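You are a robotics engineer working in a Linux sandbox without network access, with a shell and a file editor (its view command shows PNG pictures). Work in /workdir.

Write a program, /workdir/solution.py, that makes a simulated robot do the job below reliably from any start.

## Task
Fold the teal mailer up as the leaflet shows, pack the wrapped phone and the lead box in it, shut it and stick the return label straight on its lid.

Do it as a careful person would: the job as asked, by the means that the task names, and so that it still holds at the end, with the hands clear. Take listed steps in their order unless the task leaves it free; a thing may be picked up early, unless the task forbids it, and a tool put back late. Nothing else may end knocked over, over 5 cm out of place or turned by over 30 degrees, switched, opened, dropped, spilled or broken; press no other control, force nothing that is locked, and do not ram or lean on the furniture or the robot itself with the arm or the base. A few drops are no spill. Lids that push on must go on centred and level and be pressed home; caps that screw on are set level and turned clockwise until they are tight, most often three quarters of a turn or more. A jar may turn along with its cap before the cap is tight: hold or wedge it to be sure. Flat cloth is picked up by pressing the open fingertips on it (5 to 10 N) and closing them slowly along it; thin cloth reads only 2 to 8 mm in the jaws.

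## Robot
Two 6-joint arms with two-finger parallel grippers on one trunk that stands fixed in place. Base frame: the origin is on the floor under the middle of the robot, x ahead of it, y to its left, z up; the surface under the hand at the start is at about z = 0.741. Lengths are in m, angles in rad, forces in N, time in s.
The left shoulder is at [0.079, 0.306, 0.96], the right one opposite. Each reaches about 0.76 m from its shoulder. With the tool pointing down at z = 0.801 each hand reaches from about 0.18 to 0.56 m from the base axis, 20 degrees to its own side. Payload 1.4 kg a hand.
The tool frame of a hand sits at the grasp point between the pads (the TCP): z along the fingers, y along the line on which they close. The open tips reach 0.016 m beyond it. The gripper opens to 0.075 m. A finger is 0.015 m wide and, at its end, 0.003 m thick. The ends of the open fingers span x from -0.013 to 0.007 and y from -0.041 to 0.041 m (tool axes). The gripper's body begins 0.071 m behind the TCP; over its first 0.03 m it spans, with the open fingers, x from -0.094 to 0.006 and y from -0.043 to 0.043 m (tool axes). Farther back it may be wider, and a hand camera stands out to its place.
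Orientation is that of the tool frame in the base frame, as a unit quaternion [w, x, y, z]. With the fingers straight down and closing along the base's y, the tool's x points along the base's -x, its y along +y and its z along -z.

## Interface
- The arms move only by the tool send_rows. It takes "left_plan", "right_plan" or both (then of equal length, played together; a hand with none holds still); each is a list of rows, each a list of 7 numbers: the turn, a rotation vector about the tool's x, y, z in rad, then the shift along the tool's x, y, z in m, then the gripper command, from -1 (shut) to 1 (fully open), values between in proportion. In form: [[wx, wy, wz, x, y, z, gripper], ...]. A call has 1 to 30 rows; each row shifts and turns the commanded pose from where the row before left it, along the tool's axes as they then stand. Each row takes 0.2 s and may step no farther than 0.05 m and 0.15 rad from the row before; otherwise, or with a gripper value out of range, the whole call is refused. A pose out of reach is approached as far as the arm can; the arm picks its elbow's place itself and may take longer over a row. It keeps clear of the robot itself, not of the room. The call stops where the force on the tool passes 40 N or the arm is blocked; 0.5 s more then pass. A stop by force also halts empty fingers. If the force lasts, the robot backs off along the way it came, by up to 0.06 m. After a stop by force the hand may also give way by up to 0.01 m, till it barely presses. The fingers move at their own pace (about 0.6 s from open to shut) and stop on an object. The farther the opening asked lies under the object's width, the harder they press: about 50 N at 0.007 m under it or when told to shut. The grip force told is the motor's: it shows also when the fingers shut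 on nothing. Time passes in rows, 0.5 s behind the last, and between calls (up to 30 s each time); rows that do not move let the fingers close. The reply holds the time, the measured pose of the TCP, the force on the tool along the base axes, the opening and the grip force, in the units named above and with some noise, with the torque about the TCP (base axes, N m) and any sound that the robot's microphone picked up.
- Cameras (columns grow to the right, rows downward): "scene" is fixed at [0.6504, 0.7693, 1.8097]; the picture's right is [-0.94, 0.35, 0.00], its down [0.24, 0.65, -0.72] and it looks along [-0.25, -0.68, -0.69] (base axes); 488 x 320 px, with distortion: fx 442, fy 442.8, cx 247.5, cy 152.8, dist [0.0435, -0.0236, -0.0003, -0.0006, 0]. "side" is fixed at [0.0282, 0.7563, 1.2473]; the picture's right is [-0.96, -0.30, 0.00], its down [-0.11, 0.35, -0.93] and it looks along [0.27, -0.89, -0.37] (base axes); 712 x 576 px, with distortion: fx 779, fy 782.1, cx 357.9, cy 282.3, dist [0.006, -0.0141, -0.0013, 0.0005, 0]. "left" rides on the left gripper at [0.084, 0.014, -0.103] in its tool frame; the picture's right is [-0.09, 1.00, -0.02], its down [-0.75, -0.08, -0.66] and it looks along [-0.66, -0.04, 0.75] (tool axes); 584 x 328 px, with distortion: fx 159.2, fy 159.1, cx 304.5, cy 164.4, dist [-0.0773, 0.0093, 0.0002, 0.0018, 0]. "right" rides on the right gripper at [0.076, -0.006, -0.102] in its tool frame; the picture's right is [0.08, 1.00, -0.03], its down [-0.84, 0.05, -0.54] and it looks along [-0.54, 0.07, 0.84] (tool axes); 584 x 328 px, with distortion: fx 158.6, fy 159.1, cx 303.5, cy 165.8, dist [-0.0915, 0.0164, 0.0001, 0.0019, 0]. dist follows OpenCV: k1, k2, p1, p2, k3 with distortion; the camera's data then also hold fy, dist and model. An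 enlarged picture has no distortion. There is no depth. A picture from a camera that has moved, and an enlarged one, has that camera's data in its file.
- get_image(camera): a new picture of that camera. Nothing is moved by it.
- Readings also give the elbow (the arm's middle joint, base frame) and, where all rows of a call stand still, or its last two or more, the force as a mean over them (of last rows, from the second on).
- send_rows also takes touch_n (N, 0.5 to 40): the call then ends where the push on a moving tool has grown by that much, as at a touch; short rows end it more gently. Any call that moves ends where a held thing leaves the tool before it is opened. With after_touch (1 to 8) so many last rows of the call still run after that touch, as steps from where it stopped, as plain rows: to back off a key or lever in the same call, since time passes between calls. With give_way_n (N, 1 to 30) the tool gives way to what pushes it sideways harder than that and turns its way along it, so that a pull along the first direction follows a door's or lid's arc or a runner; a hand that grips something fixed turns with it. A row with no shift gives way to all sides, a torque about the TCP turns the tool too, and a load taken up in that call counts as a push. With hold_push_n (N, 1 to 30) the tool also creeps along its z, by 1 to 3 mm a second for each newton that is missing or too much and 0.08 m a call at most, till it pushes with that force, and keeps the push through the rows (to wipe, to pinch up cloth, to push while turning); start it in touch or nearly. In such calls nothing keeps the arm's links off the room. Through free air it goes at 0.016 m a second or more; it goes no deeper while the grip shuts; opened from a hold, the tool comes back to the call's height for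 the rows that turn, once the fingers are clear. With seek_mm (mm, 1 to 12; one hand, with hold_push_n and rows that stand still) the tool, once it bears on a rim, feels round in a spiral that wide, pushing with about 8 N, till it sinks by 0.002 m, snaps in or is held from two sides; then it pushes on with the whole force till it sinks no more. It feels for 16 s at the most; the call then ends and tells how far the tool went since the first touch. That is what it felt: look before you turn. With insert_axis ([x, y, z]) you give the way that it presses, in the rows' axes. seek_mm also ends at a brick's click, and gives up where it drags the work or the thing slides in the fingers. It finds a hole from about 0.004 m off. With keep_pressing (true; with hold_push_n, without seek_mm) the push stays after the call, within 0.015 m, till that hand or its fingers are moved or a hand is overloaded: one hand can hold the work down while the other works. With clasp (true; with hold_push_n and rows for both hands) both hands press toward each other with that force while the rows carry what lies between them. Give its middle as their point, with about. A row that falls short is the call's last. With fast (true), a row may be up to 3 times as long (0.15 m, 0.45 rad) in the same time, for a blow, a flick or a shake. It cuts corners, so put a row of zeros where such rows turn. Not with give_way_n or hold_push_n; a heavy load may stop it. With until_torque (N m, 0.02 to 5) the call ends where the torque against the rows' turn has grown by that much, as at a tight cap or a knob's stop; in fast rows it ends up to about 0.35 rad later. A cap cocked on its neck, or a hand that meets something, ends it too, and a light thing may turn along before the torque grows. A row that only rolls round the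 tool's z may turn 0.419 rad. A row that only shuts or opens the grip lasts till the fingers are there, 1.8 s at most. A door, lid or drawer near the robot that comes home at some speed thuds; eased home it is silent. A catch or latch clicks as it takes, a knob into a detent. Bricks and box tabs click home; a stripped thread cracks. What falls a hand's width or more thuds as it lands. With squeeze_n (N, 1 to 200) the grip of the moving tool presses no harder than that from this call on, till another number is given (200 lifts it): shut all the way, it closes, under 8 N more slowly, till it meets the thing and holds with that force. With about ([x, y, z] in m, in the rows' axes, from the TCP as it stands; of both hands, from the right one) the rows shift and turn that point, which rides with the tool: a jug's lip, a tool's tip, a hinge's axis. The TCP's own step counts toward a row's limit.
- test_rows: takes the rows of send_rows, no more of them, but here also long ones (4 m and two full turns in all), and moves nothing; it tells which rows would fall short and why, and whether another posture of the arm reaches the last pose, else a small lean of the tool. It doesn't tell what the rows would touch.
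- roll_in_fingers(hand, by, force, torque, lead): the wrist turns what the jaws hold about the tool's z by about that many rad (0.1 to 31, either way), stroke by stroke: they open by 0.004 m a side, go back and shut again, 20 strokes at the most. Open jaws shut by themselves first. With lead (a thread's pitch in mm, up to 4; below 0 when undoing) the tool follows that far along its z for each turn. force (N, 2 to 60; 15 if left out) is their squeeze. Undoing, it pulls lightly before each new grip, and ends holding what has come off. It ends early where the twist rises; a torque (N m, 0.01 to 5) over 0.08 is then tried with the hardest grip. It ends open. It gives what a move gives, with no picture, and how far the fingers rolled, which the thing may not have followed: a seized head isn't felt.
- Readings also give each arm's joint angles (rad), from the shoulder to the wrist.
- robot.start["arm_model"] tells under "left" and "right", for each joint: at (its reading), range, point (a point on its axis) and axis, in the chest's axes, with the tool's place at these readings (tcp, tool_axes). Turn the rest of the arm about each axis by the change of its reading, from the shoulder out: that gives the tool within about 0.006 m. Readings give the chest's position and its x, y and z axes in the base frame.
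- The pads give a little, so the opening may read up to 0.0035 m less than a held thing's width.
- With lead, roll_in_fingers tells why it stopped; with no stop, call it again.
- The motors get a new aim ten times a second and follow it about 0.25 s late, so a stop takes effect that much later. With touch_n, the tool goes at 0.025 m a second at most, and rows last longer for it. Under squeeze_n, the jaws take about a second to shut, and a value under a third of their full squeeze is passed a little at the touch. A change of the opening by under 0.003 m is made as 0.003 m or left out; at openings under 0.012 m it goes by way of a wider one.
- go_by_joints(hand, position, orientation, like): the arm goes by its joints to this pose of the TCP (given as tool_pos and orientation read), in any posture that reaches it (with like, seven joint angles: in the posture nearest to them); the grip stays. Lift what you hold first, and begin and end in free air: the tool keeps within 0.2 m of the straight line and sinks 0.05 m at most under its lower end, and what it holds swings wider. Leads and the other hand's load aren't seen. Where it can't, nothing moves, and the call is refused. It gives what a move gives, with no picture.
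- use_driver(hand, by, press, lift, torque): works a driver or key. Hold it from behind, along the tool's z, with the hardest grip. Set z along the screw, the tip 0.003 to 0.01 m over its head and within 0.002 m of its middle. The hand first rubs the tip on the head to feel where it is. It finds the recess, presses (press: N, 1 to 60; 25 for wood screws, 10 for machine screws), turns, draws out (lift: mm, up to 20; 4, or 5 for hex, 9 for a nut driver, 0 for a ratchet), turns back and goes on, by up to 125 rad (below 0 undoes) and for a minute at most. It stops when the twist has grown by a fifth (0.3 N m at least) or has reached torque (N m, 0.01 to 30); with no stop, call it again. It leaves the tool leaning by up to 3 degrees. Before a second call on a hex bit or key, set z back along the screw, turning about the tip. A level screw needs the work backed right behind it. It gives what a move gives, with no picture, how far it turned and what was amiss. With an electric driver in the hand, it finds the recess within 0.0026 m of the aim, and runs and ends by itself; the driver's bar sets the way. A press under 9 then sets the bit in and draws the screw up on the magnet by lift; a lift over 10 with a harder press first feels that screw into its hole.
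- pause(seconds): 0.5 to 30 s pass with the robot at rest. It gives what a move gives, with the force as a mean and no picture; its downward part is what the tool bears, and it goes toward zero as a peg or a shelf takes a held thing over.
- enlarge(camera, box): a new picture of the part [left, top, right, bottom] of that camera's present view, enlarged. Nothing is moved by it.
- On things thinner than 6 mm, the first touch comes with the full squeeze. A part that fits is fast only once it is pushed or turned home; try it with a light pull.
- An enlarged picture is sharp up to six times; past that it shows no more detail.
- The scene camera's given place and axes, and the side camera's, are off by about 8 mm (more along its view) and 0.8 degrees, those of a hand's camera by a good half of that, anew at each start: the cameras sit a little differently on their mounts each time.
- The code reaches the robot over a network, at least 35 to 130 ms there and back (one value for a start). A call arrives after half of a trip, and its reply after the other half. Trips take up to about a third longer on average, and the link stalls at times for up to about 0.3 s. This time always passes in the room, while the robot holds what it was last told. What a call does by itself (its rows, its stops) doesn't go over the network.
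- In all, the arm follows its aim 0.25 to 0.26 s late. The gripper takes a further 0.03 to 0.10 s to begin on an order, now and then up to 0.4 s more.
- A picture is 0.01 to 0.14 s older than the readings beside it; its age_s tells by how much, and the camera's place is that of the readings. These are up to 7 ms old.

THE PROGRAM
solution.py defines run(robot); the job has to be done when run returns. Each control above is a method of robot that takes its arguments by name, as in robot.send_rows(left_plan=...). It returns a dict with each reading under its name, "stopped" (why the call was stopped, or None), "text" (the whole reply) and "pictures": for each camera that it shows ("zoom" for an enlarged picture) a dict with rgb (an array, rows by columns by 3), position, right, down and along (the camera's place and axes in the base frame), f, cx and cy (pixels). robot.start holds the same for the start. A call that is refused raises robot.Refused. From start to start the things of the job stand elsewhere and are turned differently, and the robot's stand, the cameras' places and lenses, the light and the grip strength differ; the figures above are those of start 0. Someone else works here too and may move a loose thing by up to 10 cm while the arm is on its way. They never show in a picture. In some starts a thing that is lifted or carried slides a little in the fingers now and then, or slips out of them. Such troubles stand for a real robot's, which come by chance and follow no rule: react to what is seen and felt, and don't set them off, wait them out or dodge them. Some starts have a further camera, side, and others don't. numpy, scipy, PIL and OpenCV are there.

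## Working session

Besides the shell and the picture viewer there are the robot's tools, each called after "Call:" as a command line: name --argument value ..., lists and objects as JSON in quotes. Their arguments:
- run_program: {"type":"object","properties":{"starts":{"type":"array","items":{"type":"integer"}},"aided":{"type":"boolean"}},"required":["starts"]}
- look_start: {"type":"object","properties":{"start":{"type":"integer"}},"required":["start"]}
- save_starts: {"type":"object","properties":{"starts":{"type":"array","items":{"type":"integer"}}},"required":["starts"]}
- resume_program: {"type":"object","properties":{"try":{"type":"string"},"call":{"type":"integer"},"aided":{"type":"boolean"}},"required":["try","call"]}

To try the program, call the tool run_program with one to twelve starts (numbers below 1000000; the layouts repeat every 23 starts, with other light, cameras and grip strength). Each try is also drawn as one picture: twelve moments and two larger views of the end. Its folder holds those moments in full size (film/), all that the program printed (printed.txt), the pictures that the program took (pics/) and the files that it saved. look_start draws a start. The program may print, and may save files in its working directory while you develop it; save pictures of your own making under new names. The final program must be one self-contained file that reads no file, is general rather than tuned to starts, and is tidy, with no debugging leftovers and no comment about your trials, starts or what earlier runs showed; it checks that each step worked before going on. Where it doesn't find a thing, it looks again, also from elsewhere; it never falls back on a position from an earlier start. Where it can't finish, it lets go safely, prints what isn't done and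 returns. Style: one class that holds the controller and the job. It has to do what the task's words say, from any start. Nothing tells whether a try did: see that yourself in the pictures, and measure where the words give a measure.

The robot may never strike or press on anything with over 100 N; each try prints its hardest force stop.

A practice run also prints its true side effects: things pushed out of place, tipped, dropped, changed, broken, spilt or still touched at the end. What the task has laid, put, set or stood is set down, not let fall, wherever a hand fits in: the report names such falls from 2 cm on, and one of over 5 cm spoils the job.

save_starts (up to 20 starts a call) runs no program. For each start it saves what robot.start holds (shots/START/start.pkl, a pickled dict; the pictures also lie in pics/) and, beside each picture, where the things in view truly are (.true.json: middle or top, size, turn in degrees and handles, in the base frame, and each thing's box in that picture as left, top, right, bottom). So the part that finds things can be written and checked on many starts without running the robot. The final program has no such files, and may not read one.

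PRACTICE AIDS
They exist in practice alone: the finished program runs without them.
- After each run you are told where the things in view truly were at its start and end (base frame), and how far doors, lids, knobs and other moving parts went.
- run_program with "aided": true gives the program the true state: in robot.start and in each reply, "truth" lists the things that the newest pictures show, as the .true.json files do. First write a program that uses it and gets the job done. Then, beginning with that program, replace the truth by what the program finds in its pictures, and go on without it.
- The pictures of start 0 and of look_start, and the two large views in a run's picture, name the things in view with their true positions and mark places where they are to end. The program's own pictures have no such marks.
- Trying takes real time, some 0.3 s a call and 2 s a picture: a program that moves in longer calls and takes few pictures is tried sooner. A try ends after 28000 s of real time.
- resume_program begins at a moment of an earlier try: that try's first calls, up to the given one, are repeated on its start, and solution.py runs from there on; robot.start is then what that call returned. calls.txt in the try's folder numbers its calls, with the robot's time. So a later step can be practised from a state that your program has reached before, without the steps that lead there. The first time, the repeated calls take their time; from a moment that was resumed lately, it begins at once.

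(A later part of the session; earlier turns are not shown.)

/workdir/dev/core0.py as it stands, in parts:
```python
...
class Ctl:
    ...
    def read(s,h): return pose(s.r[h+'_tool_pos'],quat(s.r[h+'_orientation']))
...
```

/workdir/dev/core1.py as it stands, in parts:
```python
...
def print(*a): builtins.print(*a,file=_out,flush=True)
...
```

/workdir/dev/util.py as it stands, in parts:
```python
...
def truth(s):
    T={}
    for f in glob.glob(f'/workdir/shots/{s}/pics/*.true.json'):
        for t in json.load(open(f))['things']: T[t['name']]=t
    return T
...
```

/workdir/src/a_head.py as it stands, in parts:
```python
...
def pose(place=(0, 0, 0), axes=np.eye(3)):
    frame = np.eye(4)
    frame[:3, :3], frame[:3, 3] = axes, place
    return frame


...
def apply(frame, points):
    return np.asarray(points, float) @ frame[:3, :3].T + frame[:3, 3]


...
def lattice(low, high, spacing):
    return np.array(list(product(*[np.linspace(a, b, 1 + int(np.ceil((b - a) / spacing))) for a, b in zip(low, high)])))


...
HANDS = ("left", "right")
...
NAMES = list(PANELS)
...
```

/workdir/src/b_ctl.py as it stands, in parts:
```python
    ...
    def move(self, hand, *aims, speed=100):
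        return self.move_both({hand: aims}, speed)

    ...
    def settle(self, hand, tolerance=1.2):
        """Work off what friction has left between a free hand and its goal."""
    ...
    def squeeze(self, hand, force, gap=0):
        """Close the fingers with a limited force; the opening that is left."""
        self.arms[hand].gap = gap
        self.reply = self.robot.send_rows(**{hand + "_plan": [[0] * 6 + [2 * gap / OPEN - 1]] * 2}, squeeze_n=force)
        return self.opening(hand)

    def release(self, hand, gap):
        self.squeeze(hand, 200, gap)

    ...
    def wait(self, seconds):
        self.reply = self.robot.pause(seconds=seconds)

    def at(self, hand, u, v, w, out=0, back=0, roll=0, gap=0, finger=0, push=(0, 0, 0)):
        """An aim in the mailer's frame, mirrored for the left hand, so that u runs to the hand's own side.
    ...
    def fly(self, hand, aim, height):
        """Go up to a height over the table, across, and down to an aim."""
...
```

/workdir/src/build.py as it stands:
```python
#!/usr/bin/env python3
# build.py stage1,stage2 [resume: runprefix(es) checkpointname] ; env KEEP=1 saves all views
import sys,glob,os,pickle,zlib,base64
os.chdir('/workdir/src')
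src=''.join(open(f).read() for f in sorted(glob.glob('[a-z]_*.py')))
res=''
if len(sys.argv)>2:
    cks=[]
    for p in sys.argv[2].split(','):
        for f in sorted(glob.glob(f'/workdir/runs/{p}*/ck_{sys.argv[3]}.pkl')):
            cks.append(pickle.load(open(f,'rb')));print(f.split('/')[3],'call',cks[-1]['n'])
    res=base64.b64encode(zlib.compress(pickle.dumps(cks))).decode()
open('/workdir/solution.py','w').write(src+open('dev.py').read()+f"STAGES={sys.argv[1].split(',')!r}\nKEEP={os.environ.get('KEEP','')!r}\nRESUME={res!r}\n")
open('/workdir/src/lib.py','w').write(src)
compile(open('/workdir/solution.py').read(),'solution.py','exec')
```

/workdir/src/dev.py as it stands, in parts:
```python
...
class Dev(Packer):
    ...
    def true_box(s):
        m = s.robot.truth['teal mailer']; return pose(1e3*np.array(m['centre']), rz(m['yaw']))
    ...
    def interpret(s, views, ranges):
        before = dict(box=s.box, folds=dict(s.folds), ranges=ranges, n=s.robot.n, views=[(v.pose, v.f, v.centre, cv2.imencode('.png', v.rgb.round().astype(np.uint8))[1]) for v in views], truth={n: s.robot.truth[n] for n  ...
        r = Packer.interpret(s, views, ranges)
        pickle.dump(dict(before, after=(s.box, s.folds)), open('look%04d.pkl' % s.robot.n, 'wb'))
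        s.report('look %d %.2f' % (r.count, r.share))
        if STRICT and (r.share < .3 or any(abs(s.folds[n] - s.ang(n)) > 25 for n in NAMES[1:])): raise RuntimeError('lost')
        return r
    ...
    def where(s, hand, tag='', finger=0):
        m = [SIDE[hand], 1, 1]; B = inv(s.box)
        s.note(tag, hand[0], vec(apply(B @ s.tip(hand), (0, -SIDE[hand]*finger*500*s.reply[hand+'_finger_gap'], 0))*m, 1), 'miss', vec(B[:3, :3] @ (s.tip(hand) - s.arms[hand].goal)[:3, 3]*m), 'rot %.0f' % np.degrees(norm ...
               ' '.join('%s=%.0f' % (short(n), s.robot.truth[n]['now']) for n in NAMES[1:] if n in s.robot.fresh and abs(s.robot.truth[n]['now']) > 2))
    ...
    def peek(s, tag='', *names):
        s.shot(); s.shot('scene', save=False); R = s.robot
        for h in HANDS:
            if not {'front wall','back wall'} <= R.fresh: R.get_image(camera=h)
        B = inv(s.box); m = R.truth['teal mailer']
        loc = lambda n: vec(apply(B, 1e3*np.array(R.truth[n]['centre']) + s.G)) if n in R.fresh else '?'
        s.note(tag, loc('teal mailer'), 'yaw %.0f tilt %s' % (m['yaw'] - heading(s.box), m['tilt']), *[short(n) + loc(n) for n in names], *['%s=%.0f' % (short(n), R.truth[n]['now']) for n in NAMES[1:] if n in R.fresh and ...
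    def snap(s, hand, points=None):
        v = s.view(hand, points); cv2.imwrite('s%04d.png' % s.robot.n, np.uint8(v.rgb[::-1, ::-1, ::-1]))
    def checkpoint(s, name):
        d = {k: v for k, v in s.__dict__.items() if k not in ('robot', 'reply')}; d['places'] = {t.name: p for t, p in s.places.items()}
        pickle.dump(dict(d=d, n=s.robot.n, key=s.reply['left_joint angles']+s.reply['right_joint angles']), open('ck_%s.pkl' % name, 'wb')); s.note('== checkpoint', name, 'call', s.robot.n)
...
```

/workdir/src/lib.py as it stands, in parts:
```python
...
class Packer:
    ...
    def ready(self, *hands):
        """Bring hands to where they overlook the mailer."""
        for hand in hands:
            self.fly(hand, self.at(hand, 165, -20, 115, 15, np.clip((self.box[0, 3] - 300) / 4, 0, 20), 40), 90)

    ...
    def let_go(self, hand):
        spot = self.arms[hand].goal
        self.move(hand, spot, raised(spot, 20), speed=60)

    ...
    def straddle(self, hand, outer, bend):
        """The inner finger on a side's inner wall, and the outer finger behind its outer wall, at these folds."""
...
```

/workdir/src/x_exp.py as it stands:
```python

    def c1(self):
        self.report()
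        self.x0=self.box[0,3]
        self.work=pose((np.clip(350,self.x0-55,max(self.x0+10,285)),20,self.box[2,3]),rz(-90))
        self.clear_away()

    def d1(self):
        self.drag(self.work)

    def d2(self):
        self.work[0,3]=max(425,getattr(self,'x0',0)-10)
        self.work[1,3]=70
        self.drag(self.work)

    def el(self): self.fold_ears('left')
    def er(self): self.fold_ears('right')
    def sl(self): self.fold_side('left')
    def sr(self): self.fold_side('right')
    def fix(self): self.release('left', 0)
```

```bash
cd /workdir/src; sed -i "s/abs(s.folds\[n\] - s.ang(n)) > 25 for n/abs(s.folds[n] - s.ang(n)) > 45 for n/" dev.py; ./build.py el,er,sl 061 fail
```

```text
061_start14 call 205
```

Call:
resume_program --try "061_start14" --call 205 --aided true

```text
start 14: the program ran to its end; ended at 444 s after 61 calls; force stops 0; side effects: none; picture: runs/062_start14/film.png
truly, at the start (base frame, m): teal mailer middle [0.36, -0.04, 0.737], turned -100.0 degrees; wrapped phone middle [0.601, 0.161, 0.744], turned -140.0 degrees; teal mailer inside top [0.364, -0.041, 0.738], turned -100.0 degrees; lead box middle [0.392, 0.243, 0.745], turned -154.0 degrees; return label middle [0.521, -0.296, 0.811], turned -110.0 degrees; teal mailer left front ear middle [0.297, 0.085, 0.737], turned to -0.0 degrees (shut 90.0, open 0.0); teal mailer right outer wall middle [0.339, -0.159, 0.737], turned to -0.0 degrees (shut 90.0, open 0.0); teal mailer right front ear middle [0.258, -0.137, 0.737], turned to -0.0 degrees (shut 90.0, open 0.0); teal mailer left wall top middle [0.386, 0.109, 0.737], turned to 0.0 degrees (shut 90.0, open 0.0); teal mailer right wall top middle [0.334, -0.189, 0.737], turned to 0.0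 degrees (shut 90.0, open 0.0); teal mailer left outer wall middle [0.381, 0.078, 0.737], turned to -0.0 degrees (shut 90.0, open 0.0); teal mailer left inner wall middle [0.391, 0.139, 0.737], turned to 0.0 degrees (shut 90.0, open 0.0); teal mailer front wall middle [0.277, -0.026, 0.737], turned to 0.0 degrees (shut 90.0, open 0.0); teal mailer right inner wall middle [0.329, -0.22, 0.737], turned to 0.0 degrees (shut 90.0, open 0.0); teal mailer right back ear middle [0.423, -0.166, 0.737], turned to 0.0 degrees (shut 90.0, open 0.0); teal mailer back wall middle [0.444, -0.055, 0.737], turned to -0.0 degrees (shut 90.0, open 0.0)
truly, at the end (base frame, m): teal mailer middle [0.428, 0.066, 0.737], turned -93.0 degrees; wrapped phone middle [0.397, 0.386, 0.744], turned -90.0 degrees; teal mailer inside top [0.432, 0.065, 0.738], turned -93.0 degrees; lead box middle [0.302, 0.378, 0.745], turned -90.0 degrees; return label middle [0.521, -0.296, 0.811], turned -110.0 degrees; teal mailer right front ear middle [0.352, -0.039, 0.764], turned to -34.9 degrees (shut 90.0, open 0.0); teal mailer right inner wall middle [0.419, -0.116, 0.738], turned to 1.0 degrees (shut 90.0, open 0.0); teal mailer right wall top middle [0.42, -0.086, 0.737], turned to 0.9 degrees (shut 90.0, open 0.0); teal mailer left front ear middle [0.4, 0.157, 0.765], turned to 86.9 degrees (shut 90.0, open 0.0); teal mailer left inner wall middle [0.437, 0.247, 0.737], turned to 0.2 degrees (shut 90.0, open 0.0); teal mailer left wall top middle [0.435, 0.217, 0.737], turned to 1.1 degrees (shut 90.0, open 0.0); teal mailer right outer wall middle [0.422, -0.054, 0.737], turned to 0.1 degrees (shut 90.0, open 0.0); teal mailer right back ear middle [0.47, -0.026, 0.772], turned to 88.3 degrees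 (shut 90.0, open 0.0); teal mailer left outer wall middle [0.434, 0.185, 0.737], turned to -0.0 degrees (shut 90.0, open 0.0); teal mailer left back ear middle [0.479, 0.154, 0.772], turned to 84.4 degrees (shut 90.0, open 0.0); teal mailer left lid wing middle [0.534, 0.163, 0.842], turned to 20.4 degrees (shut 90.0, open 0.0)
truly, parts that move: teal mailer left front ear turns from 90 (shut) to 0 (open) degrees: -0 at the start, -55.5 to 150 on the way, 86.9 at the end; teal mailer right outer wall turns from 90 (shut) to 0 (open) degrees: -0 at the start, -0 to 2 on the way, 0.1 at the end; teal mailer right front ear turns from 90 (shut) to 0 (open) degrees: -0 at the start, -66 to 1.3 on the way, -34.9 at the end; teal mailer left wall top turns from 90 (shut) to 0 (open) degrees: 0 at the start, 0 to 1.9 on the way, 1.1 at the end; teal mailer right wall top turns from 90 (shut) to 0 (open) degrees: 0 at the start, 0 to 6.8 on the way, 0.9 at the end; teal mailer left outer wall turns from 90 (shut) to 0 (open) degrees: -0 at the start, -0.1 to 2 on the way, -0 at the end; teal mailer left inner wall turns from 90 (shut) to 0 (open) degrees: 0 at the start, 0 to 0.2 on the way, 0.2 at the end; teal mailer front wall turns from 90 (shut) to 0 (open) degrees: 0 at the start, -2.5 to 159.5 on the way, 88.2 at the end
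```

```bash
cd /workdir; rm -f view/a.png; dev/L 90 6 250 | sed -E 's/ (row)=[-0-9]+( |$)/ /g'
```

```text
# 062_start14
[209 t347 c1] look 455 0.75 [433.  65.] -92.9 err [-0.  1.] 0.1 tilt 0 fw=91 bw=76 l=2 lfe=-29(-29) lW=14(15) lwt=2(1) rfe=-36(-35) rwt=6(1) riw=-4(1)
[212 t356 c1] left back ear aim 148 felt 145 true 140.8
[214 t357 c1] left back ear aim 151.9 felt 151 true 146.7
[216 t361 c1] over 148 l (55.9,36.9,15.8) miss (1,0,-0) rot 1 F (1,-3,2) gap 0.0 fw=92 bw=71 lfe=-29 lbe=147 rfe=-35
[221 t373 c1] left front ear aim 148 felt 146 true 148.2
[223 t374 c1] left front ear aim 150.6 felt 148 true 150.0
[225 t378 c1] over 148 l (59.1,-29.4,8.5) miss (2,0,-2) rot 1 F (2,2,-3) gap 0.0 fw=89 lfe=150 lbe=84 rfe=-35
[232 t389 c2] look 537 0.69 [433.  64.] -92.7 err [-0.  1.] 0.3 tilt 0 fw=88 bw=72 lfe=92(87) lbe=83(84) lW=17(20) lwt=4(1) rfe=-35(-35) rwt=6(1) riw=-6(1)
[233 t391 c2] == checkpoint el call 233
[237 t396 c2] look 387 0.68 [433.  64.] -92.8 err [0. 1.] 0.2 tilt 0 fw=87 bw=72 lfe=88(87) lbe=83(84) lW=20(20) lwt=4(1) liw=-2(0) rfe=-35(-35) rbe=-4 rwt=4(1) riw=-6(1)
[240 t405 c2] right back ear aim 148 felt 144 true 145.1
[242 t406 c2] right back ear aim 153.2 felt 152 true 153.2
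[244 t410 c2] over 148 r (53.2,37.7,15.7) miss (-1,-1,-1) rot 0 F (2,-2,3) gap 0.0 fw=88 bw=70 lfe=87 lbe=84 rfe=-35 rbe=153
  !! call 247 t416 ['right_plan']  right hand out of reach, approached as far as the arm can: row 8 (row 8: the arm would meet the robot's body; short by 0.003 m and 0.0 rad)
[249 t422 c2] right front ear aim 148 felt 108 true -34.9
[251 t423 c2] right front ear aim 162 felt 108 true -34.9
[253 t424 c2] right front ear aim 176 felt 108 true -34.9
[255 t425 c2] right front ear aim 190 felt 108 true -34.9
[257 t429 c2] over 148 r (82.6,-34.6,63.3) miss (39,2,51) rot 2 F (1,-2,-0) gap 0.0 fw=88 lfe=87 lbe=84 rfe=-35 rbe=88
[265 t442 c3] look 490 0.61 [432.  64.] -92.9 err [-1.  0.] 0.1 tilt 0 fw=87 bw=64 lfe=93(87) lbe=84(84) lW=21(20) lwt=6(1) rfe=95(-35) rbe=87(88) rwt=4(1) riw=-2(1)
[265 t442 c3] FAILED RuntimeError('lost') [('er', 1211), ('fold_ears', 1142), ('look', 694), ('interpret', 1259)]
[266 t444 c3] == checkpoint fail call 266
```

```bash
cd /workdir/src; ./build.py sl 062 fail; sed -n 245,249p ../runs/062_start14/calls.txt | cut -c1-300
```

```text
062_start14 call 266
245 412.5 s send_rows
246 414.1 s send_rows
247 416.3 s send_rows
248 421.7 s send_rows
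249 421.9 s enlarge
```

Call:
resume_program --try "062_start14" --call 266 --aided true

```text
start 14: the program ran to its end; ended at 506 s after 87 calls; force stops 0; side effects: none; picture: runs/063_start14/film.png
truly, at the start (base frame, m): teal mailer middle [0.36, -0.04, 0.737], turned -100.0 degrees; wrapped phone middle [0.601, 0.161, 0.744], turned -140.0 degrees; teal mailer inside top [0.364, -0.041, 0.738], turned -100.0 degrees; lead box middle [0.392, 0.243, 0.745], turned -154.0 degrees; return label middle [0.521, -0.296, 0.811], turned -110.0 degrees; teal mailer left front ear middle [0.297, 0.085, 0.737], turned to -0.0 degrees (shut 90.0, open 0.0); teal mailer right outer wall middle [0.339, -0.159, 0.737], turned to -0.0 degrees (shut 90.0, open 0.0); teal mailer right front ear middle [0.258, -0.137, 0.737], turned to -0.0 degrees (shut 90.0, open 0.0); teal mailer left wall top middle [0.386, 0.109, 0.737], turned to 0.0 degrees (shut 90.0, open 0.0); teal mailer right wall top middle [0.334, -0.189, 0.737], turned to 0.0 degrees (shut 90.0, open 0.0); teal mailer left outer wall middle [0.381, 0.078, 0.737], turned to -0.0 degrees (shut 90.0, open 0.0); teal mailer left inner wall middle [0.391, 0.139, 0.737], turned to 0.0 degrees (shut 90.0, open 0.0); teal mailer front wall middle [0.277, -0.026, 0.737], turned to 0.0 degrees (shut 90.0, open 0.0); teal mailer right inner wall middle [0.329, -0.22, 0.737], turned to 0.0 degrees (shut 90.0, open 0.0); teal mailer right back ear middle [0.423, -0.166, 0.737], turned to 0.0 degrees (shut 90.0, open 0.0); teal mailer back wall middle [0.444, -0.055, 0.737], turned to -0.0 degrees (shut 90.0, open 0.0)
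truly, at the end (base frame, m): teal mailer middle [0.42, 0.064, 0.737], turned -87.0 degrees; wrapped phone middle [0.397, 0.386, 0.744], turned -90.0 degrees; teal mailer inside top [0.424, 0.065, 0.738], turned -87.0 degrees; lead box middle [0.302, 0.378, 0.745], turned -90.0 degrees; return label middle [0.521, -0.296, 0.811], turned -110.0 degrees; teal mailer left wall top middle [0.413, 0.191, 0.784], turned to 49.7 degrees (shut 90.0, open 0.0); teal mailer left lid wing middle [0.477, 0.167, 0.852], turned to 40.0 degrees (shut 90.0, open 0.0); teal mailer left inner wall middle [0.415, 0.164, 0.796], turned to 58.9 degrees (shut 90.0, open 0.0); teal mailer right front ear middle [0.356, -0.048, 0.764], turned to -34.1 degrees (shut 90.0, open 0.0); teal mailer left outer wall middle [0.414, 0.173, 0.759], turned to 51.2 degrees (shut 90.0, open 0.0); teal mailer right inner wall middle [0.43, -0.117, 0.745], turned to 1.0 degrees (shut 90.0, open 0.0); teal mailer right lid wing middle [0.503, -0.035, 0.849], turned to -0.5 degrees (shut 90.0, open 0.0); teal mailer right wall top middle [0.429, -0.087, 0.741], turned to 1.0 degrees (shut 90.0, open 0.0); teal mailer left back ear middle [0.452, 0.157, 0.768], turned to 84.5 degrees (shut 90.0, open 0.0); teal mailer left front ear middle [0.383, 0.152, 0.765], turned to 87.0 degrees (shut 90.0, open 0.0); teal mailer right outer wall middle [0.427, -0.055, 0.739], turned to 4.3 degrees (shut 90.0, open 0.0)
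truly, parts that move: teal mailer left front ear turns from 90 (shut) to 0 (open) degrees: -0 at the start, -29.1 to 150 on the way, 87 at the end; teal mailer right outer wall turns from 90 (shut) to 0 (open) degrees: -0 at the start, -0 to 16.4 on the way, 4.3 at the end; teal mailer right front ear turns from 90 (shut) to 0 (open) degrees: -0 at the start, -35 to -0 on the way, -34.1 at the end; teal mailer left wall top turns from 90 (shut) to 0 (open) degrees: 0 at the start, 0 to 92.4 on the way, 49.7 at the end; teal mailer right wall top turns from 90 (shut) to 0 (open) degrees: 0 at the start, 0 to 1 on the way, 1 at the end; teal mailer left outer wall turns from 90 (shut) to 0 (open) degrees: -0 at the start, -0 to 90.3 on the way, 51.2 at the end; teal mailer left inner wall turns from 90 (shut) to 0 (open) degrees: 0 at the start, 0 to 106.7 on the way, 58.9 at the end; teal mailer front wall turns from 90 (shut) to 0 (open) degrees: 0 at the start, 0 to 92.5 on the way, 88.1 at the end
```

```bash
cd /workdir; rm -f view/a.png; dev/L 90 6 250 | sed -E 's/ (row|rfe)=[-0-9]+( |$)/ /g'
```

```text
# 063_start14
[276 t455 c1] clamp (3,1,0) yaw -0 tilt 0 fw=88 bw=63 lfe=87 rbe=90
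[276 t455 c1] clamp r (90.0,37.2,35.3) miss (0,-0,1) rot 0 F (3,-2,-0) gap 1.3 fw=88 bw=63 lfe=87 rbe=90
[281 t458 c1] tipped (3,3,29) yaw -0 tilt 17 bw=86 lfe=87 rbe=89 
[288 t466 c1] under (1,9,19) yaw 1 tilt 18 bw=81 lfe=87 low=10 lwt=7 liw=7 rbe=93 
[293 t471 c1] up (12,-8,16) yaw 8 tilt 16 bw=79 lfe=88 lbe=86 lW=20 low=75 lwt=5 liw=4 rbe=99 
[298 t474 c1] wall (13,-9,3) yaw 10 tilt 3 bw=86 lfe=88 lbe=88 lW=17 low=76 lwt=4 liw=4 rbe=101 
[298 t474 c1] wall r (86.9,30.6,27.8) miss (-1,3,1) rot 1 F (-1,2,-0) gap 1.6 bw=86 lfe=88 lbe=88 lW=17 low=76 lwt=4 liw=4 rbe=101 
[304 t478 c1] bent (15,-11,0) yaw 11 tilt 0 bw=83 lfe=90 lbe=90 lW=17 low=90 lwt=70 liw=17 rbe=102 
[304 t478 c1] == checkpoint bent call 304
[309 t480 c1]  (15,-11,0) yaw 11 tilt 1 lfe(-66,-60,29) lbe(-79,7,30) bw=83 lfe=90 lbe=90 lW=17 low=90 lwt=72 liw=17 rbe=102 
[309 t480 c1] 92 l (45.2,-3.8,64.5) miss (-3,5,5) rot 1 F (-2,1,1) gap 53.0
[314 t481 c1]  (15,-11,1) yaw 11 tilt 1 lfe(-66,-60,30) lbe(-79,7,30) bw=84 lfe=90 lbe=90 lW=17 low=90 lwt=87 liw=28 rbe=102 
[314 t481 c1] 112 l (47.9,-2.3,53.6) miss (-2,6,7) rot 2 F (1,-1,3) gap 48.6
[319 t483 c1]  (12,-11,1) yaw 11 tilt 2 lfe(-69,-57,30) lbe(-81,8,30) bw=84 lfe=90 lbe=90 lW=20 low=90 lwt=92 liw=50 rbe=101 
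[319 t483 c1] 135 l (57.0,-0.9,40.0) miss (-1,7,8) rot 2 F (1,-3,4) gap 38.2
[324 t485 c1]  (9,-7,1) yaw 8 tilt 2 lfe(-74,-50,31) lbe(-84,16,30) bw=84 lfe=90 lbe=90 lW=43 low=90 lwt=92 liw=73 rbe=98 
[324 t485 c1] 155 l (68.9,4.8,34.0) miss (1,13,11) rot 3 F (2,-3,5) gap 26.8
[329 t486 c1]  (6,-6,1) yaw 6 tilt 1 lfe(-78,-46,30) lbe(-86,19,30) bw=84 lfe=89 lbe=89 lW=70 low=89 lwt=90 liw=78 rbe=96 
[329 t486 c1] 172 l (73.4,5.7,31.2) miss (-6,14,12) rot 3 F (2,-4,4) gap 15.1
[335 t490 c2] pinch (2,-5,0) yaw 5 tilt 0 bw=83 lfe=90 lbe=90 lW=74 low=90 lwt=74 liw=107 rbe=95 
[335 t490 c2] pinch l (89.9,6.8,30.2) miss (-1,15,12) rot 4 F (0,-0,2) gap 6.5 bw=83 lfe=90 lbe=90 lW=74 low=90 lwt=74 liw=107 rbe=95 
[341 t494 c2] off (3,-7,0) yaw 6 tilt 0 bw=83 lfe=87 lW=40 low=51 lwt=50 liw=59 rbe=96 
[350 t504 c2] end (3,-7,0) yaw 6 tilt 0 lfe=87 lbe=84 lW=40 low=51 lwt=50 liw=59 row=4
[352 t504 c2] look 360 0.50 [426.  62.] -87.3 err [1. 1.] -0.3 tilt 0 fw=86 bw=82 l=-3 lfe=81(87) lbe=76(84) lW=39(40) low=93(51) lwt=83(50) liw=90(59) rfe=-34(-34) rbe=89 row=4(4) rwt=3(1)
[353 t506 c2] == checkpoint sl call 353
```

View /workdir/view/a.png

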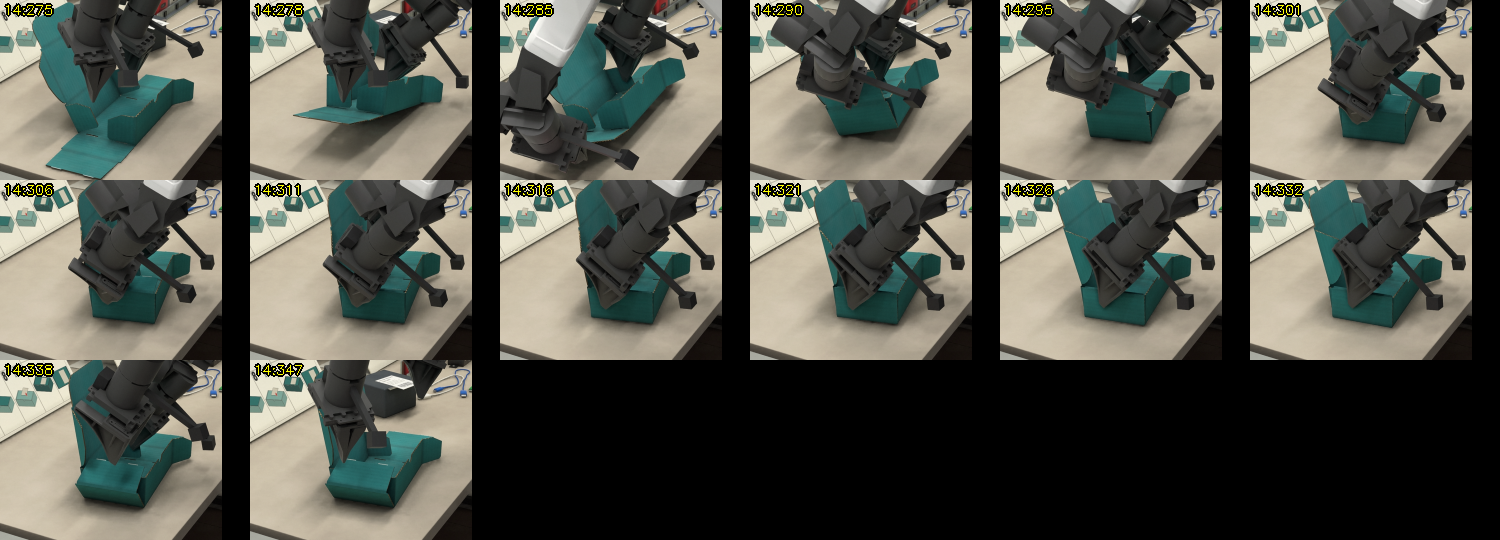

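```bash
cd /workdir/src; python3 - <<'E'
d=open('dev.py').read()
if 'def adopt' not in d:
    d=d.replace("    def checkpoint(s, name):","""    def adopt(s):
        s.peek('adopt'); m = s.true_box(); s.box = pose(np.r_[m[:2, 3] + s.G[:2], s.box[2, 3]], m[:3, :3])
        for n in NAMES[1:]: s.folds[n] = s.robot.truth[n]['now'] if n in s.robot.fresh else s.folds[n]
    def checkpoint(s, name):""")
    open('dev.py','w').write(d)
x=open('x_exp.py').read()
x+='''
    def t1(self):
        hand='left'
        self.adopt()
        down=self.box[:3,:3]@(0,0,-4)
        self.move(hand, *[self.straddle(hand, 90, bend)._replace(push=down*k) for bend,k in ((95,.3),(112,.5),(135,.8),(155,1))], speed=35)
        self.peek();self.robot.fresh=set();self.where(hand,'155',-1)
        self.move(hand, self.at(hand,80,-4,10,0,38,0,12.5,-1,(0,0,-5)), speed=20)
        self.peek();self.robot.fresh=set();self.where(hand,'low',-1)
        self.checkpoint('low')
        for f in (8,25,50):
            self.squeeze(hand,f);self.wait(1)
            self.peek();self.robot.fresh=set();self.where(hand,'sq%d'%f,-1)
        self.checkpoint('sq')
        self.move(hand, self.arms[hand].goal)
        self.release(hand, 50);self.wait(1)
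        self.peek('open')
'''
open('x_exp.py','w').write(x)
E
./build.py t1 063 bent
```

```text
063_start14 call 304
```

Call:
resume_program --try "063_start14" --call 304 --aided true

```text
start 14: the program ran to its end; ended at 500 s after 29 calls; force stops 0; side effects: mailer is still touched; mailer right back ear is still touched; mailer left inner is still touched; picture: runs/064_start14/film.png
truly, at the start (base frame, m): teal mailer middle [0.36, -0.04, 0.737], turned -100.0 degrees; wrapped phone middle [0.601, 0.161, 0.744], turned -140.0 degrees; teal mailer inside top [0.364, -0.041, 0.738], turned -100.0 degrees; lead box middle [0.392, 0.243, 0.745], turned -154.0 degrees; return label middle [0.521, -0.296, 0.811], turned -110.0 degrees; teal mailer left front ear middle [0.297, 0.085, 0.737], turned to -0.0 degrees (shut 90.0, open 0.0); teal mailer right outer wall middle [0.339, -0.159, 0.737], turned to -0.0 degrees (shut 90.0, open 0.0); teal mailer right front ear middle [0.258, -0.137, 0.737], turned to -0.0 degrees (shut 90.0, open 0.0); teal mailer left wall top middle [0.386, 0.109, 0.737], turned to 0.0 degrees (shut 90.0, open 0.0); teal mailer right wall top middle [0.334, -0.189, 0.737], turned to 0.0 degrees (shut 90.0, open 0.0); teal mailer left outer wall middle [0.381, 0.078, 0.737], turned to -0.0 degrees (shut 90.0, open 0.0); teal mailer left inner wall middle [0.391, 0.139, 0.737], turned to 0.0 degrees (shut 90.0, open 0.0); teal mailer front wall middle [0.277, -0.026, 0.737], turned to 0.0 degrees (shut 90.0, open 0.0); teal mailer right inner wall middle [0.329, -0.22, 0.737], turned to 0.0 degrees (shut 90.0, open 0.0); teal mailer right back ear middle [0.423, -0.166, 0.737], turned to 0.0 degrees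 (shut 90.0, open 0.0); teal mailer back wall middle [0.444, -0.055, 0.737], turned to -0.0 degrees (shut 90.0, open 0.0)
truly, at the end (base frame, m): teal mailer middle [0.416, 0.055, 0.737], turned -82.0 degrees; wrapped phone middle [0.397, 0.386, 0.744], turned -90.0 degrees; lead box middle [0.302, 0.378, 0.745], turned -90.0 degrees; return label middle [0.521, -0.296, 0.811], turned -110.0 degrees; teal mailer left front ear middle [0.371, 0.139, 0.766], turned to 89.3 degrees (shut 90.0, open 0.0); teal mailer right back ear middle [0.462, -0.023, 0.767], turned to 100.8 degrees (shut 90.0, open 0.0); teal mailer left outer wall middle [0.404, 0.146, 0.766], turned to 88.7 degrees (shut 90.0, open 0.0); teal mailer left inner wall middle [0.406, 0.13, 0.771], turned to 92.1 degrees (shut 90.0, open 0.0); teal mailer left wall top middle [0.404, 0.144, 0.796], turned to 64.0 degrees (shut 90.0, open 0.0); teal mailer left back ear middle [0.439, 0.148, 0.767], turned to 89.3 degrees (shut 90.0, open 0.0); teal mailer right outer wall middle [0.432, -0.064, 0.739], turned to 4.4 degrees (shut 90.0, open 0.0); teal mailer right wall top middle [0.436, -0.095, 0.742], turned to 1.0 degrees (shut 90.0, open 0.0); teal mailer back wall middle [0.475, 0.063, 0.766], turned to 82.8 degrees (shut 90.0, open 0.0); teal mailer right front ear middle [0.359, -0.062, 0.763], turned to -34.1 degrees (shut 90.0, open 0.0); teal mailer front wall middle [0.358, 0.048, 0.765], turned to 85.1 degrees (shut 90.0, open 0.0); teal mailer right lid wing middle [0.499, -0.039, 0.851], turned to -0.5 degrees (shut 90.0, open 0.0)
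truly, parts that move: teal mailer left front ear turns from 90 (shut) to 0 (open) degrees: -0 at the start, -0 to 90 on the way, 89.3 at the end; teal mailer right outer wall turns from 90 (shut) to 0 (open) degrees: -0 at the start, -0 to 16.4 on the way, 4.4 at the end; teal mailer right front ear turns from 90 (shut) to 0 (open) degrees: -0 at the start, -34.9 to -0 on the way, -34.1 at the end; teal mailer left wall top turns from 90 (shut) to 0 (open) degrees: 0 at the start, 0 to 86.5 on the way, 64 at the end; teal mailer right wall top turns from 90 (shut) to 0 (open) degrees: 0 at the start, 0 to 1 on the way, 1 at the end; teal mailer left outer wall turns from 90 (shut) to 0 (open) degrees: -0 at the start, -0 to 90.4 on the way, 88.7 at the end; teal mailer left inner wall turns from 90 (shut) to 0 (open) degrees: 0 at the start, 0 to 109.4 on the way, 92.1 at the end; teal mailer front wall turns from 90 (shut) to 0 (open) degrees: 0 at the start, 0 to 88.2 on the way, 85.1 at the end
```

```bash
cd /workdir; rm -f view/a.png; dev/L 90 6 250 | sed -E 's/ (row|rfe)=[-0-9]+( |$)/ /g'
```

```text
# 064_start14
[308 t479 c1] adopt (15,-11,0) yaw 11 tilt 0 bw=83 lfe=90 lbe=90 lW=17 low=90 lwt=70 liw=17 rbe=102 
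[311 t482 c1]  (-1,-1,1) yaw 1 tilt 1 fw=86 bw=84 lfe=90 lbe=90 low=90 lwt=86 liw=79 rbe=102 
[311 t482 c1] 155 l (72.0,-15.1,15.3) miss (4,-7,-7) rot 2 F (2,-2,2) gap 26.8
  !! call 312 t485 ['left_plan'] STOP stopped in row 5 (left hand): the held thing left the tool; the commanded pose is now the measured one
[315 t486 c1]  (-4,-0,0) yaw 0 tilt 0 fw=85 bw=83 lfe=90 lbe=90 low=90 lwt=75 liw=99 rbe=101 
[315 t486 c1] low l (82.8,-12.2,4.9) miss (3,-8,-5) rot 2 F (1,-4,8) gap 12.5
[315 t486 c1] == checkpoint low call 315
[319 t489 c1]  (-3,0,0) yaw -1 tilt 0 fw=85 bw=83 lfe=90 lbe=90 low=90 lwt=71 liw=109 rbe=101 
[319 t489 c1] sq8 l (87.9,-10.5,5.8) miss (5,-6,-4) rot 2 F (3,-2,8) gap 6.2
[323 t492 c1]  (-3,0,0) yaw -1 tilt 0 fw=85 bw=83 lfe=90 lbe=90 low=90 lwt=71 liw=109 rbe=101 
[323 t492 c1] sq25 l (88.3,-10.9,5.6) miss (5,-7,-4) rot 2 F (3,-3,7) gap 6.0
[327 t495 c1]  (-3,0,0) yaw -1 tilt 0 fw=85 bw=83 lfe=90 lbe=90 low=90 lwt=71 liw=109 rbe=101 
[327 t495 c1] sq50 l (88.4,-10.8,5.6) miss (5,-7,-4) rot 2 F (4,-3,9) gap 5.7
[327 t495 c1] == checkpoint sq call 327
[332 t499 c1] open (-3,0,0) yaw 0 tilt 0 fw=85 bw=83 lfe=89 lbe=89 low=89 lwt=64 liw=92 rbe=101 
[333 t500 c1] == checkpoint t1 call 333
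```

```bash
cd /workdir; ls view | head -30 | tr '\n' ' '; python3 -c "
import cv2,numpy as np
a=cv2.imread('runs/063_start14/s0275.png')[250:577,100:600]
b=cv2.imread('runs/063_start14/s0347.png')[230:557,130:630]
cv2.imwrite('view/b.png',cv2.resize(np.hstack([a,b]),None,fx=1.5,fy=1.5,interpolation=cv2.INTER_CUBIC))"
```

```text
a.png b.png blank_raw.png scenes0.png scenes1.png sides.png 
```

View /workdir/view/b.png

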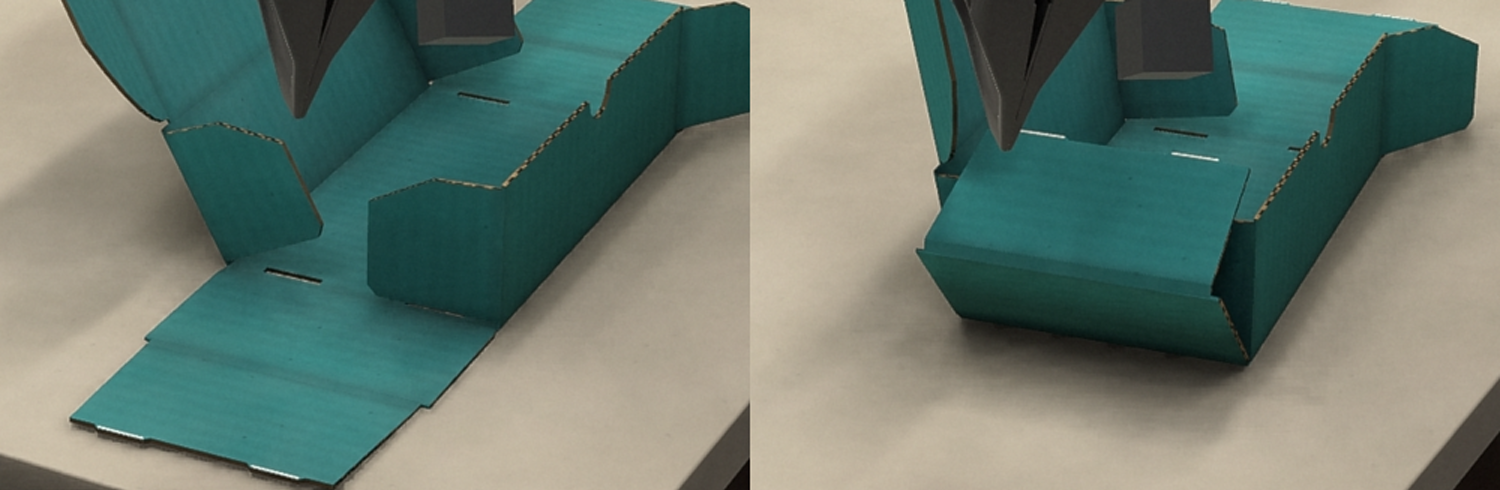

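```bash
cd /workdir/src; python3 - <<'E'
d=open('dev.py').read()
d=d.replace("    def adopt(s):","""    def see(s, hand, tag='', finger=0):
        s.peek(); s.robot.fresh = set(); s.where(hand, tag, finger)
    def adopt(s):""")
open('dev.py','w').write(d)
x=open('x_exp.py').read()
x=x[:x.index("    def t1")]
x+='''
    def t1(self):
        hand='left'
        self.squeeze(hand,3);self.wait(1);self.see(hand,'light')
        self.release(hand,13)
        self.move(hand, self.at(hand,91,-4,22,0,38,0,13), speed=20);self.see(hand,'up')
        self.squeeze(hand,4);self.wait(1.5);self.see(hand,'sq4')
        for f in (5,10,15,20):
            self.move(hand, self.at(hand,91,-4+f/2,18,0,38,0,0,0,(0,0,-f)), speed=20);self.see(hand,'push%d'%f)
        self.release(hand, 13)
        self.move(hand, self.at(hand,91,-4,22,0,38,0,40));self.wait(1)
        self.see(hand,'open')
'''
open('x_exp.py','w').write(x)
E
./build.py t1 064 sq
```

```text
064_start14 call 327
```

Call:
resume_program --try "064_start14" --call 327 --aided true

```text
start 14: the program ran to its end; ended at 516 s after 32 calls; force stops 0; side effects: mailer right back ear is still touched; picture: runs/065_start14/film.png
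truly, at the start (base frame, m): teal mailer middle [0.36, -0.04, 0.737], turned -100.0 degrees; wrapped phone middle [0.601, 0.161, 0.744], turned -140.0 degrees; teal mailer inside top [0.364, -0.041, 0.738], turned -100.0 degrees; lead box middle [0.392, 0.243, 0.745], turned -154.0 degrees; return label middle [0.521, -0.296, 0.811], turned -110.0 degrees; teal mailer left front ear middle [0.297, 0.085, 0.737], turned to -0.0 degrees (shut 90.0, open 0.0); teal mailer right outer wall middle [0.339, -0.159, 0.737], turned to -0.0 degrees (shut 90.0, open 0.0); teal mailer right front ear middle [0.258, -0.137, 0.737], turned to -0.0 degrees (shut 90.0, open 0.0); teal mailer left wall top middle [0.386, 0.109, 0.737], turned to 0.0 degrees (shut 90.0, open 0.0); teal mailer right wall top middle [0.334, -0.189, 0.737], turned to 0.0 degrees (shut 90.0, open 0.0); teal mailer left outer wall middle [0.381, 0.078, 0.737], turned to -0.0 degrees (shut 90.0, open 0.0); teal mailer left inner wall middle [0.391, 0.139, 0.737], turned to 0.0 degrees (shut 90.0, open 0.0); teal mailer front wall middle [0.277, -0.026, 0.737], turned to 0.0 degrees (shut 90.0, open 0.0); teal mailer right inner wall middle [0.329, -0.22, 0.737], turned to 0.0 degrees (shut 90.0, open 0.0); teal mailer right back ear middle [0.423, -0.166, 0.737], turned to 0.0 degrees (shut 90.0, open 0.0); teal mailer back wall middle [0.444, -0.055, 0.737], turned to -0.0 degrees (shut 90.0, open 0.0)
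truly, at the end (base frame, m): teal mailer middle [0.412, 0.055, 0.737], turned -80.0 degrees; wrapped phone middle [0.397, 0.386, 0.744], turned -90.0 degrees; teal mailer inside top [0.416, 0.056, 0.738], turned -80.0 degrees; lead box middle [0.302, 0.378, 0.745], turned -90.0 degrees; return label middle [0.521, -0.296, 0.811], turned -110.0 degrees; teal mailer left front ear middle [0.364, 0.137, 0.766], turned to 89.5 degrees (shut 90.0, open 0.0); teal mailer left outer wall middle [0.397, 0.145, 0.766], turned to 89.7 degrees (shut 90.0, open 0.0); teal mailer right back ear middle [0.461, -0.021, 0.767], turned to 102.7 degrees (shut 90.0, open 0.0); teal mailer left inner wall middle [0.398, 0.14, 0.768], turned to 105.2 degrees (shut 90.0, open 0.0); teal mailer left wall top middle [0.397, 0.142, 0.795], turned to 73.9 degrees (shut 90.0, open 0.0); teal mailer left back ear middle [0.432, 0.148, 0.767], turned to 89.8 degrees (shut 90.0, open 0.0); teal mailer right outer wall middle [0.432, -0.063, 0.739], turned to 4.4 degrees (shut 90.0, open 0.0); teal mailer right wall top middle [0.438, -0.094, 0.742], turned to 1.0 degrees (shut 90.0, open 0.0); teal mailer back wall middle [0.471, 0.065, 0.766], turned to 82.9 degrees (shut 90.0, open 0.0); teal mailer right front ear middle [0.359, -0.064, 0.763], turned to -34.1 degrees (shut 90.0, open 0.0); teal mailer right lid wing middle [0.499, -0.036, 0.851], turned to -0.5 degrees (shut 90.0, open 0.0)
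truly, parts that move: teal mailer left front ear turns from 90 (shut) to 0 (open) degrees: -0 at the start, -0 to 90 on the way, 89.5 at the end; teal mailer right outer wall turns from 90 (shut) to 0 (open) degrees: -0 at the start, -0 to 4.4 on the way, 4.4 at the end; teal mailer right front ear turns from 90 (shut) to 0 (open) degrees: -0 at the start, -34.1 to -0 on the way, -34.1 at the end; teal mailer left wall top turns from 90 (shut) to 0 (open) degrees: 0 at the start, 0 to 86.5 on the way, 73.9 at the end; teal mailer right wall top turns from 90 (shut) to 0 (open) degrees: 0 at the start, 0 to 1 on the way, 1 at the end; teal mailer left outer wall turns from 90 (shut) to 0 (open) degrees: -0 at the start, -0 to 90.4 on the way, 89.7 at the end; teal mailer left inner wall turns from 90 (shut) to 0 (open) degrees: 0 at the start, 0 to 109.4 on the way, 105.2 at the end; teal mailer front wall turns from 90 (shut) to 0 (open) degrees: 0 at the start, 0 to 86.8 on the way, 85 at the end
```

```bash
cd /workdir; rm -f view/a.png; dev/L 90 6 250 | sed -E 's/ (row|rfe)=[-0-9]+( |$)/ /g'
```

```text
# 065_start14
[331 t497 c1]  (-3,0,0) yaw -1 tilt 0 fw=85 bw=83 lfe=90 lbe=90 low=90 lwt=71 liw=109 rbe=101 
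[331 t497 c1] light l (91.4,-11.0,5.3) miss (5,-7,-5) rot 2 F (2,-3,8) gap 6.2
[335 t500 c1]  (-5,2,0) yaw -1 tilt 0 fw=85 bw=83 lfe=89 lbe=89 low=89 lwt=68 liw=104 rbe=100 
[335 t500 c1] up l (90.2,-7.5,18.3) miss (-1,-3,-4) rot 1 F (-3,1,-1) gap 13.3
[339 t504 c1]  (-4,2,0) yaw -1 tilt 0 fw=85 bw=83 lfe=90 lbe=90 low=90 lwt=71 liw=109 rbe=100 
[339 t504 c1] sq4 l (91.8,-7.6,18.6) miss (1,-4,-3) rot 1 F (-1,1,0) gap 6.2
[342 t506 c1]  (-4,2,0) yaw -1 tilt 0 fw=85 bw=83 lfe=90 lbe=90 low=90 lwt=72 liw=108 rbe=100 
[342 t506 c1] push5 l (90.8,-7.2,16.2) miss (-0,-6,-2) rot 2 F (1,-4,9) gap 6.5
[345 t507 c1]  (-4,2,0) yaw -1 tilt 0 fw=85 bw=83 lfe=90 lbe=90 low=90 lwt=73 liw=107 rbe=100 
[345 t507 c1] push10 l (91.4,-7.1,10.9) miss (0,-8,-7) rot 2 F (1,-2,10) gap 6.5
[348 t509 c1]  (-4,2,0) yaw -1 tilt 0 fw=85 bw=83 lfe=90 lbe=90 low=90 lwt=75 liw=106 rbe=100 
[348 t509 c1] push15 l (92.6,-9.4,4.7) miss (2,-13,-13) rot 4 F (-1,1,10) gap 6.5
[351 t510 c1]  (-4,2,0) yaw -1 tilt 0 fw=85 bw=83 lfe=90 lbe=90 low=90 lwt=75 liw=105 rbe=100 
[351 t510 c1] push20 l (93.2,-10.3,3.4) miss (2,-16,-15) rot 4 F (-0,-2,18) gap 6.2
[358 t515 c1]  (-4,-4,0) yaw 2 tilt 0 bw=83 lfe=90 lbe=90 low=90 lwt=74 liw=105 rbe=103 
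[358 t515 c1] open l (100.3,-14.1,15.0) miss (9,-10,-7) rot 3 F (0,2,-2) gap 40.3
[359 t516 c1] == checkpoint t1 call 359
```

```bash
cd /workdir/src; python3 - <<'E'
x=open('x_exp.py').read()
x=x[:x.index("    def t1")]
x+='''
    def t1(self):
        hand='left';other='right'
        self.fly(hand, self.at(hand, 100, -40, 100, 10, 30, 0, 40), 90)
        self.move(other, self.arms[other].goal)
        self.release(other, 30)
        self.fly(other, self.at(other, 100, -40, 100, 10, 30, 0, 30), 90)
        self.ready(*HANDS);self.wait(10)
        self.adopt()
        self.checkpoint('free')
        P=apply(self.box, lattice((-90,-56,0),(-80,56,60),200))
        self.fly(other, self.at(other, 20, -10, 75, 25, 10, 90, 40), 90)
        self.snap(other,P)
        self.fly(hand, self.at(hand,88,-4,66,15,10,90,0),100)
        self.settle(hand)
        for f in (5,10,18,26):
            self.move(hand, self.at(hand,88,-4,59,15,10,90,0,0,(0,0,-f)), speed=20);self.see(hand,'push%d'%f)
        print(self.reply['text'])
        self.let_go(hand);self.wait(2)
        self.see(hand,'open');self.snap(other,P)
'''
open('x_exp.py','w').write(x)
E
./build.py t1 065 t1
```

```text
065_start14 call 359
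```

Call:
resume_program --try "065_start14" --call 359 --aided true

```text
start 14: the program ran to its end; ended at 560 s after 36 calls; force stops 0; side effects: none; picture: runs/066_start14/film.png
truly, at the start (base frame, m): teal mailer middle [0.36, -0.04, 0.737], turned -100.0 degrees; wrapped phone middle [0.601, 0.161, 0.744], turned -140.0 degrees; teal mailer inside top [0.364, -0.041, 0.738], turned -100.0 degrees; lead box middle [0.392, 0.243, 0.745], turned -154.0 degrees; return label middle [0.521, -0.296, 0.811], turned -110.0 degrees; teal mailer left front ear middle [0.297, 0.085, 0.737], turned to -0.0 degrees (shut 90.0, open 0.0); teal mailer right outer wall middle [0.339, -0.159, 0.737], turned to -0.0 degrees (shut 90.0, open 0.0); teal mailer right front ear middle [0.258, -0.137, 0.737], turned to -0.0 degrees (shut 90.0, open 0.0); teal mailer left wall top middle [0.386, 0.109, 0.737], turned to 0.0 degrees (shut 90.0, open 0.0); teal mailer right wall top middle [0.334, -0.189, 0.737], turned to 0.0 degrees (shut 90.0, open 0.0); teal mailer left outer wall middle [0.381, 0.078, 0.737], turned to -0.0 degrees (shut 90.0, open 0.0); teal mailer left inner wall middle [0.391, 0.139, 0.737], turned to 0.0 degrees (shut 90.0, open 0.0); teal mailer front wall middle [0.277, -0.026, 0.737], turned to 0.0 degrees (shut 90.0, open 0.0); teal mailer right inner wall middle [0.329, -0.22, 0.737], turned to 0.0 degrees (shut 90.0, open 0.0); teal mailer right back ear middle [0.423, -0.166, 0.737], turned to 0.0 degrees (shut 90.0, open 0.0); teal mailer back wall middle [0.444, -0.055, 0.737], turned to -0.0 degrees (shut 90.0, open 0.0)
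truly, at the end (base frame, m): teal mailer middle [0.414, 0.055, 0.737], turned -81.0 degrees; wrapped phone middle [0.397, 0.386, 0.744], turned -90.0 degrees; teal mailer inside top [0.418, 0.056, 0.738], turned -81.0 degrees; lead box middle [0.302, 0.378, 0.745], turned -90.0 degrees; return label middle [0.521, -0.296, 0.811], turned -110.0 degrees; teal mailer left wall top middle [0.4, 0.143, 0.795], turned to 81.3 degrees (shut 90.0, open 0.0); teal mailer left lid wing middle [0.459, 0.167, 0.851], turned to 16.9 degrees (shut 90.0, open 0.0); teal mailer left outer wall middle [0.399, 0.145, 0.766], turned to 89.6 degrees (shut 90.0, open 0.0); teal mailer left inner wall middle [0.4, 0.14, 0.767], turned to 97.9 degrees (shut 90.0, open 0.0); teal mailer front wall middle [0.356, 0.046, 0.765], turned to 85.0 degrees (shut 90.0, open 0.0); teal mailer left front ear middle [0.366, 0.137, 0.766], turned to 89.5 degrees (shut 90.0, open 0.0); teal mailer left back ear middle [0.434, 0.148, 0.767], turned to 89.8 degrees (shut 90.0, open 0.0); teal mailer right back ear middle [0.462, -0.027, 0.767], turned to 88.3 degrees (shut 90.0, open 0.0); teal mailer back wall middle [0.472, 0.065, 0.766], turned to 83.5 degrees (shut 90.0, open 0.0); teal mailer lid middle [0.482, 0.066, 0.849], turned to 0.3 degrees (shut 90.0, open 0.0); teal mailer right front ear middle [0.36, -0.064, 0.763], turned to -34.0 degrees (shut 90.0, open 0.0)
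truly, parts that move: teal mailer left front ear turns from 90 (shut) to 0 (open) degrees: -0 at the start, -0 to 90 on the way, 89.5 at the end; teal mailer right outer wall turns from 90 (shut) to 0 (open) degrees: -0 at the start, -0 to 4.4 on the way, 4.1 at the end; teal mailer right front ear turns from 90 (shut) to 0 (open) degrees: -0 at the start, -34.1 to -0 on the way, -34 at the end; teal mailer left wall top turns from 90 (shut) to 0 (open) degrees: 0 at the start, 0 to 81.3 on the way, 81.3 at the end; teal mailer right wall top turns from 90 (shut) to 0 (open) degrees: 0 at the start, 0 to 1 on the way, 1 at the end; teal mailer left outer wall turns from 90 (shut) to 0 (open) degrees: -0 at the start, -0 to 90.4 on the way, 89.6 at the end; teal mailer left inner wall turns from 90 (shut) to 0 (open) degrees: 0 at the start, 0 to 109.4 on the way, 97.9 at the end; teal mailer front wall turns from 90 (shut) to 0 (open) degrees: 0 at the start, 0 to 85.1 on the way, 85 at the end
time_s: 553.1
left_tool_pos: [0.3882, 0.1476, 0.8068]
left_orientation: [0.131, 0.655, 0.743, -0.029]
left_ft_force: [-1.9, 2.8, 23.0]
left_ft_torque: [-0.53, -0.04, -0.12]
left_finger_gap: 0.0
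left_grasp_force: 43.1
left_joint angles: [0.478, 0.417, 0.0, 2.042, 0.44, 1.45, -0.953]
left_elbow: [0.1729, 0.2421, 1.2009]
left hand out of reach, approached as far as the arm can: row 1 (row 1: the arm would meet the other arm; short by 0.014 m and 0.052 rad)
right_tool_pos: [0.3941, 0.0038, 0.7994]
right_orientation: [-0.154, 0.716, -0.669, -0.127]
right_ft_force: [-0.3, -3.8, -1.6]
right_ft_torque: [0.2, 0.02, 0.04]
right_finger_gap: 0.04
right_grasp_force: 0.0
right_joint angles: [0.707, 0.693, 0.0, 1.627, 0.538, 1.285, -0.892]
right_elbow: [0.203, -0.1769, 1.1629]
left joints allow a turn about the tool's z of: [1.047, -3.142]
chest position: [-0.0001, -0.0, 0.9601]
chest axes: [[1.0, 0.0, 0.0003], [0.0, 1.0, 0.0001], [-0.0003, -0.0001, 1.0]]
```

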